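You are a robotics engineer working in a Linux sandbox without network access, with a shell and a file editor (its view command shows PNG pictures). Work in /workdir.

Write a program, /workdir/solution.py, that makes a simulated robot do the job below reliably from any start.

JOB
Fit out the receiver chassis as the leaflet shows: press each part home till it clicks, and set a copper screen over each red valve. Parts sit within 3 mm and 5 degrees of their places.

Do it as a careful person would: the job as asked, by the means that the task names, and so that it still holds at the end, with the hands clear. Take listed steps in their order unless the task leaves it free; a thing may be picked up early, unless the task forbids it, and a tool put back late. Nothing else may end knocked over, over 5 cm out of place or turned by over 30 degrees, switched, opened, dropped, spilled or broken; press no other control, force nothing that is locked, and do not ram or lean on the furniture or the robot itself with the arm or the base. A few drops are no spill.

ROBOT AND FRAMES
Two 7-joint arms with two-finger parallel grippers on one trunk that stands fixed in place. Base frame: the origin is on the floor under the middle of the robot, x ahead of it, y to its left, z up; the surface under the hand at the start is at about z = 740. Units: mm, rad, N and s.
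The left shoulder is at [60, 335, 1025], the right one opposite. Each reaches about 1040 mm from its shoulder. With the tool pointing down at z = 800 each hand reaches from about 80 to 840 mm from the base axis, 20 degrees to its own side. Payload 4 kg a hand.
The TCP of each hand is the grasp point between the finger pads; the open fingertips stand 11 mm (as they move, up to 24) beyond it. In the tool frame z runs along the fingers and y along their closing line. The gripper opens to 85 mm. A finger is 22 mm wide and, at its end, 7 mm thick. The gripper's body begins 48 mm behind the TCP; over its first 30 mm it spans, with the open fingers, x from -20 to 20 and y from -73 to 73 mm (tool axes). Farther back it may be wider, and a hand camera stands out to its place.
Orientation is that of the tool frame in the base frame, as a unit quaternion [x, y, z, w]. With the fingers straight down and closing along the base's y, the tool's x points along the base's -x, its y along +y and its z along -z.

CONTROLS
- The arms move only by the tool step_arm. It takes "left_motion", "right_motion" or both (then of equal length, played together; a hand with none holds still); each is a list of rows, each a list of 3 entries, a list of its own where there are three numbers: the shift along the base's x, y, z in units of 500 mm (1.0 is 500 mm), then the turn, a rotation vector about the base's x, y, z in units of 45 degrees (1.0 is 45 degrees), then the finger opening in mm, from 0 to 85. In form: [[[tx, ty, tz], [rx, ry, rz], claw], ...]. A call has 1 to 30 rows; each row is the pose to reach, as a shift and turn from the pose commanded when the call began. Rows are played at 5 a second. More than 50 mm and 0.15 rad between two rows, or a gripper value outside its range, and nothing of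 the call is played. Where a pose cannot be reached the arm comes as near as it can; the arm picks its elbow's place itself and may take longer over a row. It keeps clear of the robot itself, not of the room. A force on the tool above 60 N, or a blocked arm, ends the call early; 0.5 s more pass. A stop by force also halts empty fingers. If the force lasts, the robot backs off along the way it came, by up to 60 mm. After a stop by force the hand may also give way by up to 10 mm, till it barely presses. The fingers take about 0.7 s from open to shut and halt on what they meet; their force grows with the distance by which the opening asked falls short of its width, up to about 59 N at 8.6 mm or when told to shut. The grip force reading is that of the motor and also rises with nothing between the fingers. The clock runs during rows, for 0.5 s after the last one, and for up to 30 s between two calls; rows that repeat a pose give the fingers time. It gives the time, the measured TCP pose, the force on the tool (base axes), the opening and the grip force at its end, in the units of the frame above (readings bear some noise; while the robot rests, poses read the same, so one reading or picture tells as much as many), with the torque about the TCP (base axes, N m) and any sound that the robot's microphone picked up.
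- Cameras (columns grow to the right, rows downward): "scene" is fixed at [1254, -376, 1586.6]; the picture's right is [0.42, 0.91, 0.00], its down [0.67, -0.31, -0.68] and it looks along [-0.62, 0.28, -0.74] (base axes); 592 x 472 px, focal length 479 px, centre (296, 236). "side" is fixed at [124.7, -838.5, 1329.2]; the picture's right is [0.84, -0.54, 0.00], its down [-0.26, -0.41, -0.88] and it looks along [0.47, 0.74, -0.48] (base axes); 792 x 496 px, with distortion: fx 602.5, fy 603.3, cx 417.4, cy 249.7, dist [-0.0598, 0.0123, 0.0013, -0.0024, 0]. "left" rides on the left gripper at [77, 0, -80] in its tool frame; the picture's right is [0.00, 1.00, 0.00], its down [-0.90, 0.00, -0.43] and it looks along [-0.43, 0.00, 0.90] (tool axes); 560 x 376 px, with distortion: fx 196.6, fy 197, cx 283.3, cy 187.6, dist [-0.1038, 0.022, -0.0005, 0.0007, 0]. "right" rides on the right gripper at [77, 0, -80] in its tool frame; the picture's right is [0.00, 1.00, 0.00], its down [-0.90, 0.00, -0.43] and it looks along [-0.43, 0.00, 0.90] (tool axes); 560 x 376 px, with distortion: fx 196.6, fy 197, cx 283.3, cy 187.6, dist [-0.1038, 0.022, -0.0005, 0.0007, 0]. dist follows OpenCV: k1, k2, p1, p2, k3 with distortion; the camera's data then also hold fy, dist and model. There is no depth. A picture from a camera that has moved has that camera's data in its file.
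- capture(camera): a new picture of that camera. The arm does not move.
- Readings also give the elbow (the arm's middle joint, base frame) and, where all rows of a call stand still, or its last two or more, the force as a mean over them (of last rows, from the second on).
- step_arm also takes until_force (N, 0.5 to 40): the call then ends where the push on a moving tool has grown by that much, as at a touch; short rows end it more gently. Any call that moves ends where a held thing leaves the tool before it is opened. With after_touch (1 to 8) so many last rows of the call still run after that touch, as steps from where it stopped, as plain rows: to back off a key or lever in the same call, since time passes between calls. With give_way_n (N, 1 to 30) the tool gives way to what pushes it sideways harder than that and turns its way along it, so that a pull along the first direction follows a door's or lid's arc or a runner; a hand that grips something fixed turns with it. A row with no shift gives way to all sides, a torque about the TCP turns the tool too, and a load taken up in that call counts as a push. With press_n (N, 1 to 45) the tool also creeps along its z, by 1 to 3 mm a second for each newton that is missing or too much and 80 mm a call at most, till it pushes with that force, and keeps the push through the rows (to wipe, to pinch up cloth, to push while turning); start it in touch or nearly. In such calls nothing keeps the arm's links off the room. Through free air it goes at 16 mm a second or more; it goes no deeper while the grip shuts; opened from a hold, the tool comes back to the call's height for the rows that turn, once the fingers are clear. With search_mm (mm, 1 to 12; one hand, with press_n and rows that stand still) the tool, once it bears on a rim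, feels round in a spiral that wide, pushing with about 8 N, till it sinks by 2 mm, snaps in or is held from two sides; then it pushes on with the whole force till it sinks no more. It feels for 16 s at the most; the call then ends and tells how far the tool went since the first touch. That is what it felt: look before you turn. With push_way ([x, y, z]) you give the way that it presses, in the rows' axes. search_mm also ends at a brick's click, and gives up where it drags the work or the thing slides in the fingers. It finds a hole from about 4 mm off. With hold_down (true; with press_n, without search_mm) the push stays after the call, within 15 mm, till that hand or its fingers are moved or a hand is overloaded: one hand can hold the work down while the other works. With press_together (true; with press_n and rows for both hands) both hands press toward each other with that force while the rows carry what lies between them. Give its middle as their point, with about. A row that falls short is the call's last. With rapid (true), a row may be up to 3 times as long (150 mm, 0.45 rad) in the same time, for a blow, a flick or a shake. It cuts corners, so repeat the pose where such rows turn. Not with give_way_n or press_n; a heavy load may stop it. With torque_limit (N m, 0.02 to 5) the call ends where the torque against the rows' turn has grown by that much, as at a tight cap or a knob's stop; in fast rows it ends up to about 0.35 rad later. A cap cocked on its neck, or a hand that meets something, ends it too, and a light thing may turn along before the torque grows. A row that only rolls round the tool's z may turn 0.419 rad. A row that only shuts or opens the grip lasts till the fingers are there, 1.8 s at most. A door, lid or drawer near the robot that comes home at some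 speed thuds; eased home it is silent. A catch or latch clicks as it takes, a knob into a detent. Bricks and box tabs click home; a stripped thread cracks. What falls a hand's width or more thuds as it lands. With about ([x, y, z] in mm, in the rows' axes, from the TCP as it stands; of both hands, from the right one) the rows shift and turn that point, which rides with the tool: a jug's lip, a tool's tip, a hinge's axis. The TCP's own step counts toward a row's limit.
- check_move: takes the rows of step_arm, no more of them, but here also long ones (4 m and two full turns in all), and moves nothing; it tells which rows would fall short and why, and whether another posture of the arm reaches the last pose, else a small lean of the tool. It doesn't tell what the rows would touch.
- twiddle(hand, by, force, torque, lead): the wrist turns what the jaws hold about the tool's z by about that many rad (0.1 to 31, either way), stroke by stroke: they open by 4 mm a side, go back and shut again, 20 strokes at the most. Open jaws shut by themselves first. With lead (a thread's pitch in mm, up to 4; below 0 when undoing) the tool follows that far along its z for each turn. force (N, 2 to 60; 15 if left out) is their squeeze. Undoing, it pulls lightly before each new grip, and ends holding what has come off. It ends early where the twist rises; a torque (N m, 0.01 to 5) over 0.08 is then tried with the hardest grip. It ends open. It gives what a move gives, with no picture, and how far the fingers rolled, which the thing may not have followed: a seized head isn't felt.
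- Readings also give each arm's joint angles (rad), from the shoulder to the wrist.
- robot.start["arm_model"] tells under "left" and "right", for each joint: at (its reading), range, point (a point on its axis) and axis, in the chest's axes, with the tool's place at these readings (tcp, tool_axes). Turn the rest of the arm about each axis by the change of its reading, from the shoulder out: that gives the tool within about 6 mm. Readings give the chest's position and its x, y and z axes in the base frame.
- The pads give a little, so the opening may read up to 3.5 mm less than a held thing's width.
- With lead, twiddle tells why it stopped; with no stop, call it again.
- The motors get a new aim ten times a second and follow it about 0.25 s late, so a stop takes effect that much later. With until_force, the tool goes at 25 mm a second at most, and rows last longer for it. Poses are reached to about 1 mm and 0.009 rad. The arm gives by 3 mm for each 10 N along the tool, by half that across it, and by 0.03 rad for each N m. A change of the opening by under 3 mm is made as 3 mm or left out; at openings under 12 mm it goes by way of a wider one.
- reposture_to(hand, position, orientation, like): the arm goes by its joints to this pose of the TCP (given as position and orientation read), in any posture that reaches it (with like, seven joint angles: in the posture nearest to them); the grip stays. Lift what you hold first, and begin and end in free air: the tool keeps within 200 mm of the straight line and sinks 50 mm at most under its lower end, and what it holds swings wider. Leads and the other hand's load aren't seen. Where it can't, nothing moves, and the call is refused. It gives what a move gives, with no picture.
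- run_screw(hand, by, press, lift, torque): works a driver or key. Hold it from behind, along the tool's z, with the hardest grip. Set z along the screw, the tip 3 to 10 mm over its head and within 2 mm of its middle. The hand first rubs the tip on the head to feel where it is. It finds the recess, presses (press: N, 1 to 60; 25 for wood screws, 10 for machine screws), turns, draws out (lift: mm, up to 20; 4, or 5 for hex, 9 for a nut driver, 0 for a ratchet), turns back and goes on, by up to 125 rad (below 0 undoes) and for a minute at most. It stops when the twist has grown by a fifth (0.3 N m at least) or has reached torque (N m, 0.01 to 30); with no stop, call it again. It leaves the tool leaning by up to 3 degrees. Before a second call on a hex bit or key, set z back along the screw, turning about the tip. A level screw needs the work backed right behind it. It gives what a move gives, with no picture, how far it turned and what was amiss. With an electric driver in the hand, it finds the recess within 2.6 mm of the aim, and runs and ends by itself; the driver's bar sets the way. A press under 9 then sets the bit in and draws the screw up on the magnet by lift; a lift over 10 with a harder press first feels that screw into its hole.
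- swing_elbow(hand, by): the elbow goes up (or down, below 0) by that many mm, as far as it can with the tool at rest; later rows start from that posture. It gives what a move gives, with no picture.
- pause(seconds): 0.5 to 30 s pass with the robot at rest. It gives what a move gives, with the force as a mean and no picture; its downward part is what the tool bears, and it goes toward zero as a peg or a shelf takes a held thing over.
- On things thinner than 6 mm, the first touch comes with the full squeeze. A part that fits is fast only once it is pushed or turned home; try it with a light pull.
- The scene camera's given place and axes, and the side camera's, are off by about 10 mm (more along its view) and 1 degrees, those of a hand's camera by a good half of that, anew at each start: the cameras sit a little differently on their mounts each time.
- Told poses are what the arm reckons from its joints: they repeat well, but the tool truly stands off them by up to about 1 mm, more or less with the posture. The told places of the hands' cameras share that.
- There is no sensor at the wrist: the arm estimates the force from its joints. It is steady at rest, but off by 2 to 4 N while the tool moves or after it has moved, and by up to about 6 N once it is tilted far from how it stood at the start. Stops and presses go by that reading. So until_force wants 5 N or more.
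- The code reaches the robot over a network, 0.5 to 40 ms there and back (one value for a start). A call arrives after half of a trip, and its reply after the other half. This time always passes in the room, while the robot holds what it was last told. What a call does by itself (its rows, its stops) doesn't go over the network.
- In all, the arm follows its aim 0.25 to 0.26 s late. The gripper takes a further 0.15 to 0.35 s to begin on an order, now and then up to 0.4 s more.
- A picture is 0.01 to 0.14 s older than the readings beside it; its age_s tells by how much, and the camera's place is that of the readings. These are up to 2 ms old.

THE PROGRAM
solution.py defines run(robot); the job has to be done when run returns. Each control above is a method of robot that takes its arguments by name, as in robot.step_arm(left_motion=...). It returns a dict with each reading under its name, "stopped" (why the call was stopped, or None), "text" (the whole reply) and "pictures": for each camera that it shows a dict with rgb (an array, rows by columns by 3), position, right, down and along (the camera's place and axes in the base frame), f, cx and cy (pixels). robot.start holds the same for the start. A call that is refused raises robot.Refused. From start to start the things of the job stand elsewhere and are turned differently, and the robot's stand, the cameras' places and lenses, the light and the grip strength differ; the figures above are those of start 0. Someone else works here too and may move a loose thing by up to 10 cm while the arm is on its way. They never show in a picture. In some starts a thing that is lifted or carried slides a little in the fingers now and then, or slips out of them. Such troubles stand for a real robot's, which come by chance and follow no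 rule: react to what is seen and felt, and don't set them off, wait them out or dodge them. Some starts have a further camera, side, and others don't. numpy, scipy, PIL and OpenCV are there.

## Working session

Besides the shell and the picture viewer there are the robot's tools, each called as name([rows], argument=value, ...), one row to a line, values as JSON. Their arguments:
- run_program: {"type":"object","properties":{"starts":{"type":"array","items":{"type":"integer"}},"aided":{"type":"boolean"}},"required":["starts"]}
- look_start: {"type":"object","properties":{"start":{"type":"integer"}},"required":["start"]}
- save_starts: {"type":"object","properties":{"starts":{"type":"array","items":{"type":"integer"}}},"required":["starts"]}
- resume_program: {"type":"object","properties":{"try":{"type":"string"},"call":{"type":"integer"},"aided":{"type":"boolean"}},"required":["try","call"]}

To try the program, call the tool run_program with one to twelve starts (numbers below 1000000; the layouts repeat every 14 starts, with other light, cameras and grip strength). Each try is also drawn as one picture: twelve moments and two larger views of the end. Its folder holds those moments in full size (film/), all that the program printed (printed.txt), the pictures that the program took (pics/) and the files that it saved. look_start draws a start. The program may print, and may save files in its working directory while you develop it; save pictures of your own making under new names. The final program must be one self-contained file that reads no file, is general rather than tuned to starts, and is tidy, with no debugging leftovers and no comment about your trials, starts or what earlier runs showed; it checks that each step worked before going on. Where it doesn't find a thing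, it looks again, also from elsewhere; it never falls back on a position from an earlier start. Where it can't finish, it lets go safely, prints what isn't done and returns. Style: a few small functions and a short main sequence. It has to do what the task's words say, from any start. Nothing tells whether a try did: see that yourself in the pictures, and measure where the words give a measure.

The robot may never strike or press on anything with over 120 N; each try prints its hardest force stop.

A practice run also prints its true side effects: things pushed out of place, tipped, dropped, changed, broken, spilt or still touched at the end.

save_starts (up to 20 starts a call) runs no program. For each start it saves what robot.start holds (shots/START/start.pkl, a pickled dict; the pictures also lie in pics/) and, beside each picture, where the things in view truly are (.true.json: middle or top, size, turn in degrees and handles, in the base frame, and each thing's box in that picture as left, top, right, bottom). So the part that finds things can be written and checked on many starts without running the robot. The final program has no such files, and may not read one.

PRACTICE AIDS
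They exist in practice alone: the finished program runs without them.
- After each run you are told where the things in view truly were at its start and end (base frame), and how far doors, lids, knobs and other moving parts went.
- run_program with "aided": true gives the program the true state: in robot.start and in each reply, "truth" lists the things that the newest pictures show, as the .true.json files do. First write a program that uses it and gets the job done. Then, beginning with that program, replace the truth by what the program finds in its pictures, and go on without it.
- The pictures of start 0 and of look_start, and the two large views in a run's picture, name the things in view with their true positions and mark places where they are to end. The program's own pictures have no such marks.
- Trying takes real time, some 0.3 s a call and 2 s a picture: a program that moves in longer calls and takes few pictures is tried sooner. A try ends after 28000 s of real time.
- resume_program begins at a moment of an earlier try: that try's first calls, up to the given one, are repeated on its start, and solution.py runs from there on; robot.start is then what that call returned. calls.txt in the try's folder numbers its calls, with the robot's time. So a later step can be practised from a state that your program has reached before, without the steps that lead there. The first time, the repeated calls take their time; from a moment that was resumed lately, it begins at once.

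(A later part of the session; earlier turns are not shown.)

```bash
cd /workdir && ls -la . src && wc -l src/*.py
```

```text
.:
total 244
drwxr-xr-x  9 agent agent 4096 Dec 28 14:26 .
drwxr-xr-x 22 root  root  4096 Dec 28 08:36 ..
drwxr-xr-x  2 agent agent 4096 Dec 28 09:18 __pycache__
-rw-r--r--  1 agent agent 1141 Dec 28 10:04 bias.py
-rw-r--r--  1 agent agent 1458 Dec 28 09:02 cam0.py
-rw-r--r--  1 agent agent 1084 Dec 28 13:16 colours.json
-rw-r--r--  1 agent agent 1841 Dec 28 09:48 data.py
-rw-r--r--  1 agent agent 2172 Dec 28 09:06 exp.py
-rw-r--r--  1 agent agent 1215 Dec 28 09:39 fake.py
-rw-r--r--  1 agent agent 4133 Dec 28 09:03 fit0.py
-rw-r--r--  1 agent agent 1459 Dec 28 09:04 fit1.py
-rw-r--r--  1 agent agent 3498 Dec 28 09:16 kin.py
-rw-r--r--  1 agent agent 1164 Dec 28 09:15 kin0.py
-rw-r--r--  1 agent agent  841 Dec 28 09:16 kin1.py
-rw-r--r--  1 agent agent  929 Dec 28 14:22 lg.py
-rw-r--r--  1 agent agent  747 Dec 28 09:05 m1.py
-rw-r--r--  1 agent agent 1303 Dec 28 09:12 m2.py
-rw-r--r--  1 agent agent 1813 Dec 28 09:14 m3.py
-rw-r--r--  1 agent agent 1148 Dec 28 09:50 m4.py
-rw-r--r--  1 agent agent 1196 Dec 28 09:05 meas0.py
drwxr-xr-x  2 agent agent 4096 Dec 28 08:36 pics
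drwxr-xr-x 40 agent agent 4096 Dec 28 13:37 runs
-rw-r--r--  1 agent agent 2000 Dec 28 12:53 rv.py
drwxr-xr-x 36 agent agent 4096 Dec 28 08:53 shots
-rw-r--r--  1 agent agent  403 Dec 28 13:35 solution.py
drwxr-xr-x  3 agent agent 4096 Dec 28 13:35 src
drwxr-xr-x  3 agent agent 4096 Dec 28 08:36 start0
-rw-r--r--  1 agent agent  776 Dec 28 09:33 t1.py
-rw-r--r--  1 agent agent 1101 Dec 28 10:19 t10.py
-rw-r--r--  1 agent agent 1027 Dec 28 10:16 t11.py
-rw-r--r--  1 agent agent  811 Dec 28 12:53 t12.py
-rw-r--r--  1 agent agent  778 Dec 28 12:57 t13.py
-rw-r--r--  1 agent agent  449 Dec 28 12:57 t14.py
-rw-r--r--  1 agent agent 4605 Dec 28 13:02 t15.py
-rw-r--r--  1 agent agent  861 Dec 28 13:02 t16.py
-rw-r--r--  1 agent agent  410 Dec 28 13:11 t17.py
-rw-r--r--  1 agent agent  696 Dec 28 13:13 t18.py
-rw-r--r--  1 agent agent  713 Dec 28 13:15 t19.py
-rw-r--r--  1 agent agent  848 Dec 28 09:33 t2.py
-rw-r--r--  1 agent agent  565 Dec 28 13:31 t20.py
-rw-r--r--  1 agent agent  684 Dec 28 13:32 t21.py
-rw-r--r--  1 agent agent  550 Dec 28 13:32 t22.py
-rw-r--r--  1 agent agent 1083 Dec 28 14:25 t23.py
-rw-r--r--  1 agent agent 1026 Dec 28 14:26 t24.py
-rw-r--r--  1 agent agent 1361 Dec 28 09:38 t3.py
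-rw-r--r--  1 agent agent  229 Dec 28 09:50 t4.py
-rw-r--r--  1 agent agent  654 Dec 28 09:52 t5.py
-rw-r--r--  1 agent agent  749 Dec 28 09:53 t6.py
-rw-r--r--  1 agent agent 1912 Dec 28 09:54 t7.py
-rw-r--r--  1 agent agent 2350 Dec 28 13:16 t8.py
-rw-r--r--  1 agent agent 1044 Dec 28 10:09 t9.py
drwxr-xr-x  3 agent agent 4096 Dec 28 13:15 tmp
-rw-r--r--  1 agent agent 2692 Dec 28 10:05 train.py
-rw-r--r--  1 agent agent  804 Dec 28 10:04 train2.py
-rw-r--r--  1 agent agent  322 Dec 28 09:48 v1.py
-rw-r--r--  1 agent agent  605 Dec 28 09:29 v2.py
-rw-r--r--  1 agent agent  740 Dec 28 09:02 view.py
-rw-r--r--  1 agent agent 2136 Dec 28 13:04 x_press.py

src:
total 124
drwxr-xr-x 3 agent agent  4096 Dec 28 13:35 .
drwxr-xr-x 9 agent agent  4096 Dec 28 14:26 ..
drwxr-xr-x 2 agent agent  4096 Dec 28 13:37 __pycache__
-rw-r--r-- 1 agent agent  4188 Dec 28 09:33 a_geometry.py
-rw-r--r-- 1 agent agent  4860 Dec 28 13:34 b_camera.py
-rw-r--r-- 1 agent agent  6488 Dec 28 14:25 c_chassis.py
-rw-r--r-- 1 agent agent  5557 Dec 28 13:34 d_arm.py
-rw-r--r-- 1 agent agent  5975 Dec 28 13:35 e_motion.py
-rw-r--r-- 1 agent agent  3239 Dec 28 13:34 f_colours.py
-rw-r--r-- 1 agent agent 12011 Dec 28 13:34 g_parts.py
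-rw-r--r-- 1 agent agent 15091 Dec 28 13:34 h_scene.py
-rw-r--r-- 1 agent agent  8844 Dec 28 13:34 i_plan.py
-rw-r--r-- 1 agent agent  7449 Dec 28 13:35 j_look.py
-rw-r--r-- 1 agent agent  9873 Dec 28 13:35 k_act.py
-rw-r--r-- 1 agent agent  2936 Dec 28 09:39 x_collect.py
-rw-r--r-- 1 agent agent  2269 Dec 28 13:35 x_dev.py
  128 src/a_geometry.py
  104 src/b_camera.py
  131 src/c_chassis.py
  105 src/d_arm.py
  119 src/e_motion.py
   56 src/f_colours.py
  207 src/g_parts.py
  268 src/h_scene.py
  157 src/i_plan.py
  146 src/j_look.py
  211 src/k_act.py
   57 src/x_collect.py
   33 src/x_dev.py
 1722 total
```

```bash
cd /workdir && cat src/a_*.py src/b_*.py src/c_*.py
```

```text
import cv2
import numpy as np
from scipy.optimize import least_squares
from scipy.spatial.transform import Rotation

# ---------------------------------------------------------------- geometry

UP = np.array([0., 0., 1.])
TABLE = 740.


def norm(v):
    return np.linalg.norm(v, axis=-1)


def unit(v):
    return v / (norm(v)[..., None] + 1e-12)


def pose(p=(0, 0, 0), R=np.eye(3)):
    """Homogeneous matrices from positions and rotation matrices, one or many."""
    p, R = np.asarray(p, float), np.asarray(R, float)
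    T = np.zeros(np.broadcast_shapes(p.shape[:-1], R.shape[:-2]) + (4, 4))
    T[..., :3, :3], T[..., :3, 3], T[..., 3, 3] = R, p, 1
    return T


def turn(vector):
    vector = np.asarray(vector, float)
    return Rotation.from_rotvec(vector.reshape(-1, 3)).as_matrix().reshape(vector.shape + (3,))


def turn_y(angle):
    return turn(np.multiply.outer(angle, [0, 1, 0]))


def turn_z(angle):
    return turn(np.multiply.outer(angle, UP))


def axes(z, x):
    """Rotation with the given z axis and its x axis as near to x as can be."""
    z = unit(np.asarray(z, float))
    y = unit(np.cross(z, x))
    return np.stack([np.cross(y, z), y, np.broadcast_to(z, y.shape)], -1)


def inv(T):
    return np.linalg.inv(T)


def apply(T, points):
    return np.asarray(points) @ np.swapaxes(T[..., :3, :3], -1, -2) + T[..., None, :3, 3]


def point(T, p):
    return T[..., :3, :3] @ np.asarray(p, float) + T[..., :3, 3]


def raised(T, height):
    return pose(np.multiply.outer(height, UP)) @ T


def heading(v):
    return np.arctan2(v[..., 1], v[..., 0])


def level(angle):
    return np.stack([np.cos(angle), np.sin(angle), np.zeros_like(angle)], -1)


def angle_between(a, b):
    return np.arccos(np.clip((unit(a) * unit(b)).sum(-1), -1, 1))


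def grid(*values):
    return np.stack(np.meshgrid(*values, indexing='ij'), -1).reshape(-1, len(values)).astype(float)


# -------------------------------------------------------------- kinematics

SIDE = {'left': 1, 'right': -1}
JOINT_SIGN = {'left': np.array([-1, 1, 1, 1, 1, 1, 1]), 'right': np.array([1, 1, -1, 1, -1, 1, -1])}
UPPER_ARM, FOREARM, HAND = 420.6, 314.4, 309.3
JOINT_LOW = np.array([-3.05, 0.1, -3.05, 0.1, -3.05, 0.15, -3.05])
JOINT_HIGH = np.array([3.05, 2.2, 3.05, 2.53, 3.05, 2.04, 3.05])
HALF_TURN = np.diag([-1., -1., 1.])


def shoulder(hand):
    return np.array([60., 330. * SIDE[hand], 1025.])


def forward(hand, joints):
    """Tool poses for joint angles."""
    a = np.moveaxis(joints * JOINT_SIGN[hand], -1, 0)
    upper = turn_z(a[0]) @ turn_y(a[1])
    fore = upper @ turn_z(a[2]) @ turn_y(a[3])
    tool = fore @ turn_z(a[4]) @ turn_y(a[5]) @ turn_z(a[6]) @ HALF_TURN
    wrist = upper @ [0, 11.8 * SIDE[hand], UPPER_ARM] + fore @ [0, -12.7 * SIDE[hand], FOREARM]
    return pose(shoulder(hand) + wrist + tool[..., 2] * HAND, tool)


def inverse(hand, T, swivel):
    """Approximate joint angles for tool poses; swivel lowers the elbow outward."""
    reach = point(T, [0, 0, -HAND]) - shoulder(hand)
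    bend = np.arccos(np.clip((norm(reach) ** 2 - UPPER_ARM ** 2 - FOREARM ** 2) / (2 * UPPER_ARM * FOREARM), -1, 1))
    rise = np.arctan2(FOREARM * np.sin(bend), UPPER_ARM + FOREARM * np.cos(bend))
    upper = axes(reach, -UP) @ turn_z(-swivel * SIDE[hand]) @ turn_y(-rise)
    wrist = np.swapaxes(upper @ turn_y(bend), -1, -2) @ T[..., :3, :3] @ HALF_TURN

    def euler(M):
        return [heading(M[..., 2]), np.arccos(np.clip(M[..., 2, 2], -1, 1)), np.arctan2(M[..., 2, 1], -M[..., 2, 0])]
    return np.stack(np.broadcast_arrays(*euler(upper), bend, *euler(wrist)), -1) * JOINT_SIGN[hand]


def polish(hand, T, joints):
    """Exact joint angles next to approximate ones."""
    for _ in range(4):
        tried = forward(hand, joints + np.r_[np.zeros((1, 7)), np.eye(7) * 1e-4])
        miss = np.c_[(tried[:, :3, 3] - T[:3, 3]) / 300, Rotation.from_matrix(tried[:, :3, :3] @ T[:3, :3].T).as_rotvec()]
        joints = joints - np.linalg.pinv((miss[1:] - miss[0]).T * 1e4, 0.01) @ miss[0]
    return joints


def joint_room(joints):
    """Radians left to the nearest joint limit or singular posture."""
    return np.minimum(joints - JOINT_LOW, JOINT_HIGH - joints).min(-1)
from a_geometry import *
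import copy
from scipy.ndimage import map_coordinates

# ------------------------------------------------------------------ pictures


class View:
    """One picture with the place of its camera."""

    def __init__(self, picture, correction=np.eye(4)):
        self.rgb = np.ascontiguousarray(picture['rgb'], np.uint8)
        self.number = picture.get('number')  # dev
        frame = axes(picture['along'], picture['right'])
        self.told = pose(picture['position'], frame)
        self.pose = self.told @ correction
        self.focal = np.array([picture['f'], picture.get('fy', picture['f'])])
        self.centre = np.array([picture['cx'], picture['cy']]) - 0.5
        self.dist = picture.get('dist', np.zeros(5))
        self.size = np.array(self.rgb.shape[1::-1])
        self.clear = np.ones(self.rgb.shape[:2], np.uint8)

    @property
    def eye(self):
        return self.pose[:3, 3]

    def project(self, points):
        local = (points - self.eye) @ self.pose[:3, :3]
        depth = np.maximum(local[..., 2], 0.2 * norm(local))
        x, y = local[..., 0] / depth, local[..., 1] / depth
        k1, k2, p1, p2, k3 = self.dist
        r2 = x * x + y * y
        gain = 1 + r2 * (k1 + r2 * (k2 + r2 * k3))
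        return np.stack([x * gain + 2 * p1 * x * y + p2 * (r2 + 2 * x * x),
                         y * gain + 2 * p2 * x * y + p1 * (r2 + 2 * y * y)], -1) * self.focal + self.centre

    def lookup(self, image, pixels):
        """Nearest values of an image; 0 outside it and where the gripper is in the way."""
        at = np.rint(pixels).astype(int)
        u, v = np.clip(at[..., 0], 0, self.size[0] - 1), np.clip(at[..., 1], 0, self.size[1] - 1)
        return image[v, u] * ((u == at[..., 0]) & (v == at[..., 1]) & (self.clear[v, u] > 0))

    def shows(self, points):
        return self.lookup(self.clear, self.project(points)) > 0

    def cover(self, image, points, value, rim=0):
        """Paints the outline of a convex body into an image."""
        hull = cv2.convexHull(np.clip(self.project(points), -4000, 4000).round().astype(np.int32))
        cv2.fillConvexPoly(image, hull, value)
        if rim:
            cv2.polylines(image, [hull], True, value, 2 * rim)

    def without(self, bodies):
        """A copy in which these convex bodies are masked."""
        view = copy.copy(self)
        view.clear = self.clear.copy()
        for corners in bodies:
            if self.shows(corners).any():
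                self.cover(view.clear, corners, 0, rim=1)
        return view

    def rays(self):
        """Directions of view on a grid of every fourth pixel."""
        pixels = grid(np.arange(1.5, self.size[1], 4), np.arange(1.5, self.size[0], 4))[:, ::-1]
        flat = cv2.undistortPoints(((pixels - self.centre) / self.focal)[:, None], np.eye(3), np.array(self.dist, float))[:, 0]
        return (np.c_[flat, np.ones(len(flat))] @ self.pose[:3, :3].T).reshape(self.size[1] // 4, -1, 3)

    def across(self, points, tangents, outward):
        """Pixels of edge points, and the unit normals of those edges in the picture."""
        pixels = self.project(points)
        normals = unit(self.project(points + 0.1 * tangents) - pixels)[:, ::-1] * [1, -1]
        side = ((self.project(points + 0.1 * outward) - pixels) * normals).sum(-1)
        return pixels, normals * np.where(side < 0, -1, 1)[:, None]


def scan(image, pixels, normals, steps):
    """Values of an image along a short line through each pixel."""
    at = pixels[:, None] + steps[:, None] * normals[:, None]
    return map_coordinates(image, [at[..., 1], at[..., 0]], order=1, mode='nearest')


def peaks(response, steps):
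    """Place and height of each row's highest value; height 0 where that is no true peak."""
    rows, k = np.arange(len(response)), np.clip(response.argmax(1), 1, len(steps) - 2)
    before, top, after = response[rows, k - 1], response[rows, k], response[rows, k + 1]
    shift = np.clip(0.5 * (before - after) / np.minimum(before - 2 * top + after, -1e-6), -1, 1)
    return steps[k] + shift * (steps[1] - steps[0]), top * (top >= np.maximum(before, after))


def solve(misses, prior):
    """The six numbers that keep both lists of misses small; outliers in the first list count for little."""
    def linear(function):
        at = function(np.zeros(6))
        return at, np.array([function(step) - at for step in np.eye(6) * 0.01]).T * 100
    (r, J), (p, P), x = linear(misses), linear(prior), np.zeros(6)
    for scale in (3, 2, 1.2, 0.8, 0.6, 0.6):
        weighted = J.T / (1 + ((r + J @ x) / scale) ** 2)
        x = -np.linalg.solve(weighted @ J + P.T @ P + 0.02 * np.eye(6), weighted @ r + P.T @ p)
    return x


def nudge(x):
    """Small motion from three shifts in mm and three turns in hundredths of a radian."""
    return pose(x[:3], turn(np.asarray(x[3:6]) / 100))
from b_camera import *

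# ------------------------------------------------------------------- chassis
# Its frame: origin on the top in the middle row, x from the knobs to the back, y to the left.

CHASSIS_TOP = 784.
CHASSIS_MIDDLE, CHASSIS_HALF = np.array([-5., 0., 0.]), np.array([100., 175.])
ROUND_SOCKETS = [(0, 150), (0, 90), (0, -30), (0, -150), (65, 30), (65, -150), (-67, 150)]
SQUARE_SOCKETS = [(0, 30), (0, -90)]


def socket_walls():
    """Points at the foot of the brown sockets' walls, their normals and the walls' heights."""
    circle = level(np.arange(24) * np.pi / 12 + 0.1)
    faces = level(np.repeat(np.arange(4), 6) * np.pi / 2)
    square = faces + np.cross(UP, faces) * np.tile(np.linspace(-0.7, 0.7, 6), 4)[:, None]
    walls = []
    for places, shape, normals, outer, inner, height in ((ROUND_SOCKETS, circle, circle, 17.9, 13.5, 9.),
                                                         (SQUARE_SOCKETS, square, faces, 19.5, 16.35, 6.3)):
        for x, y in places:
            for radius, side in ((outer, 1), (inner, -1)):
                walls.append(np.c_[[x, y, 0] + radius * shape, side * normals, np.full(24, height)])
    walls = np.vstack(walls)
    return walls[:, :3], walls[:, 3:6], walls[:, 6]


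WALL_FOOT, WALL_NORMAL, WALL_HEIGHT = socket_walls()


def on_table(x, y, yaw, z):
    return pose(np.stack(np.broadcast_arrays(x, y, z), -1), turn_z(yaw))


def spot_chassis(views):
    """Rough pose of the blue-grey rectangle with wood around it."""
    cell, xs, ys = 6., np.arange(-150, 1250, 6.), np.arange(-1100, 1100, 6.)
    cells = grid(xs, ys, [CHASSIS_TOP - 10]).reshape(len(xs), len(ys), 3)
    blue, wood = np.zeros((2,) + cells.shape[:2], np.float32)
    for view in views:
        red, green, b = np.moveaxis(np.log(cv2.blur(np.float32(view.rgb), (3, 3)) + 8), -1, 0)
        pixels = view.project(cells)
        blue += view.lookup(((b - red > -0.05) & (green - red > 0.03) & (green > 3.9) & (green - b < 0.15)) * 1., pixels)
        wood += view.lookup(((b - red < -0.4) & (red > 4.4)) * 1., pixels)
    window = grid(np.arange(-40, 41) * cell, np.arange(-40, 41) * cell, [0]).reshape(81, 81, 3)
    best = (-np.inf,)
    for yaw in np.radians(np.arange(-90, 90, 3)):
        outside = (np.abs(window @ turn_z(yaw))[..., :2] - CHASSIS_HALF).max(-1)
        inner, border = (outside < 0) * 1., ((outside > 0) & (outside < 45)) * 1.
        score = (np.maximum(cv2.filter2D(blue, -1, inner / inner.sum() - 0.5 * border / border.sum()), 0)
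                 * cv2.filter2D(wood, -1, border / border.sum()))
        i, j = np.unravel_index(score.argmax(), score.shape)
        best = max(best, (score[i, j], xs[i], ys[j], yaw))
    return on_table(*best[1:], CHASSIS_TOP) @ pose(-CHASSIS_MIDDLE)


def paint_tone(view):
    """High on the chassis's paint, low on its brown sockets."""
    return cv2.GaussianBlur(view.rgb @ np.float32([-1, 0.5, 1]), (0, 0), 0.5)


def match_sockets(views, guesses):
    """The guess that puts the sockets on dark marks with paint beside them, and its score."""
    up, score = WALL_HEIGHT[::5, None] * UP, np.zeros(len(guesses))
    marks = WALL_FOOT[::5] - 2 * WALL_NORMAL[::5] + 0.7 * up, WALL_FOOT[::5] + 6 * WALL_NORMAL[::5] + 0.3 * up
    for view in views:
        tone = np.clip(paint_tone(view), 15, 90)
        for k in range(0, len(guesses), 1000):
            dark, light = (view.lookup(tone, view.project(apply(guesses[k:k + 1000], points))) for points in marks)
            score[k:k + 1000] += ((light - dark) * (light > 0) * (dark > 0)).mean(-1)
    return guesses[score.argmax()], score.max()


def around(T, reach, step, yaws):
    shifts = np.arange(-reach, reach + 0.1, step)
    x, y, yaw = grid(shifts, shifts, np.radians(yaws)).T
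    return T @ on_table(x, y, yaw, 0.)


def socket_edges(view, chassis, reach):
    """Socket edges found within reach pixels: chassis points, their pixels and the edges' normals."""
    facing = ((point(inv(chassis), view.eye) - WALL_FOOT) * WALL_NORMAL).sum(-1) > 0
    points = WALL_FOOT + np.where(facing, 0, WALL_HEIGHT)[:, None] * UP
    outward = WALL_NORMAL @ chassis[:3, :3].T
    pixels, normals = view.across(apply(chassis, points), np.cross(outward, UP), outward)
    steps = np.arange(-reach - 1, reach + 1.1, 0.5)
    tone = scan(paint_tone(view), pixels, normals, steps)
    offset, strength = peaks(tone[:, 2:] - tone[:, :-2], steps[1:-1])
    found = (strength > 5) & view.shows(apply(chassis, points))
    return points[found], (pixels + offset[:, None] * normals)[found], normals[found]


def edge_misses(view, T, edges):
    points, pixels, normals = edges
    return ((view.project(apply(T, points)) - pixels) * normals).sum(-1)


def agreeing_edges(view, chassis):
    edges = socket_edges(view, chassis, 1.5)
    good = np.abs(edge_misses(view, chassis, edges)) < 0.7
    return [e[good] for e in edges]


def fit_sockets(views, rough, stiffness=0.1):
    """Pose of the chassis as these views have it; a high stiffness keeps it level on the table."""
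    chassis = match_sockets(views, around(rough, 22, 2, np.arange(-4, 4.1)))[0]
    for reach in (3, 2, 1.5):
        sightings = [(view, socket_edges(view, chassis, reach)) for view in views]
        chassis = chassis @ nudge(solve(lambda x: np.concatenate([edge_misses(view, chassis @ nudge(x), edges) for view, edges in sightings]),
                                        lambda x: x * [0.1, 0.1, stiffness, stiffness, stiffness, 0.1]))
    return chassis


def calibrate(views, chassis):
    """Each hand camera's offset from its told place, and the chassis pose, from all views of the sockets."""
    hands, sightings = sorted({view.hand for view in views}), []
    for view in views:
        if view.shows(apply(chassis, WALL_FOOT)).mean() > 0.4:
            edges = agreeing_edges(view, fit_sockets([view], chassis))
            if len(edges[0]) > 100:
                sightings.append((view, edges))

    def unpack(x):
        return dict(zip(hands, map(nudge, x[3:].reshape(-1, 6)))), chassis @ on_table(x[0], x[1], x[2] / 100, 0.)

    def misses(x):
        corrections, placed = unpack(x)
        for view in views:
            view.pose = view.told @ corrections[view.hand]
        return np.concatenate([edge_misses(view, placed, edges) for view, edges in sightings] + [x * 0.05])
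    x = least_squares(misses, np.zeros(3 + 6 * len(hands)), loss='soft_l1').x
    return *unpack(x), len(sightings) >= 2 * len(hands) and np.median(np.abs(misses(x))) < 0.8
```

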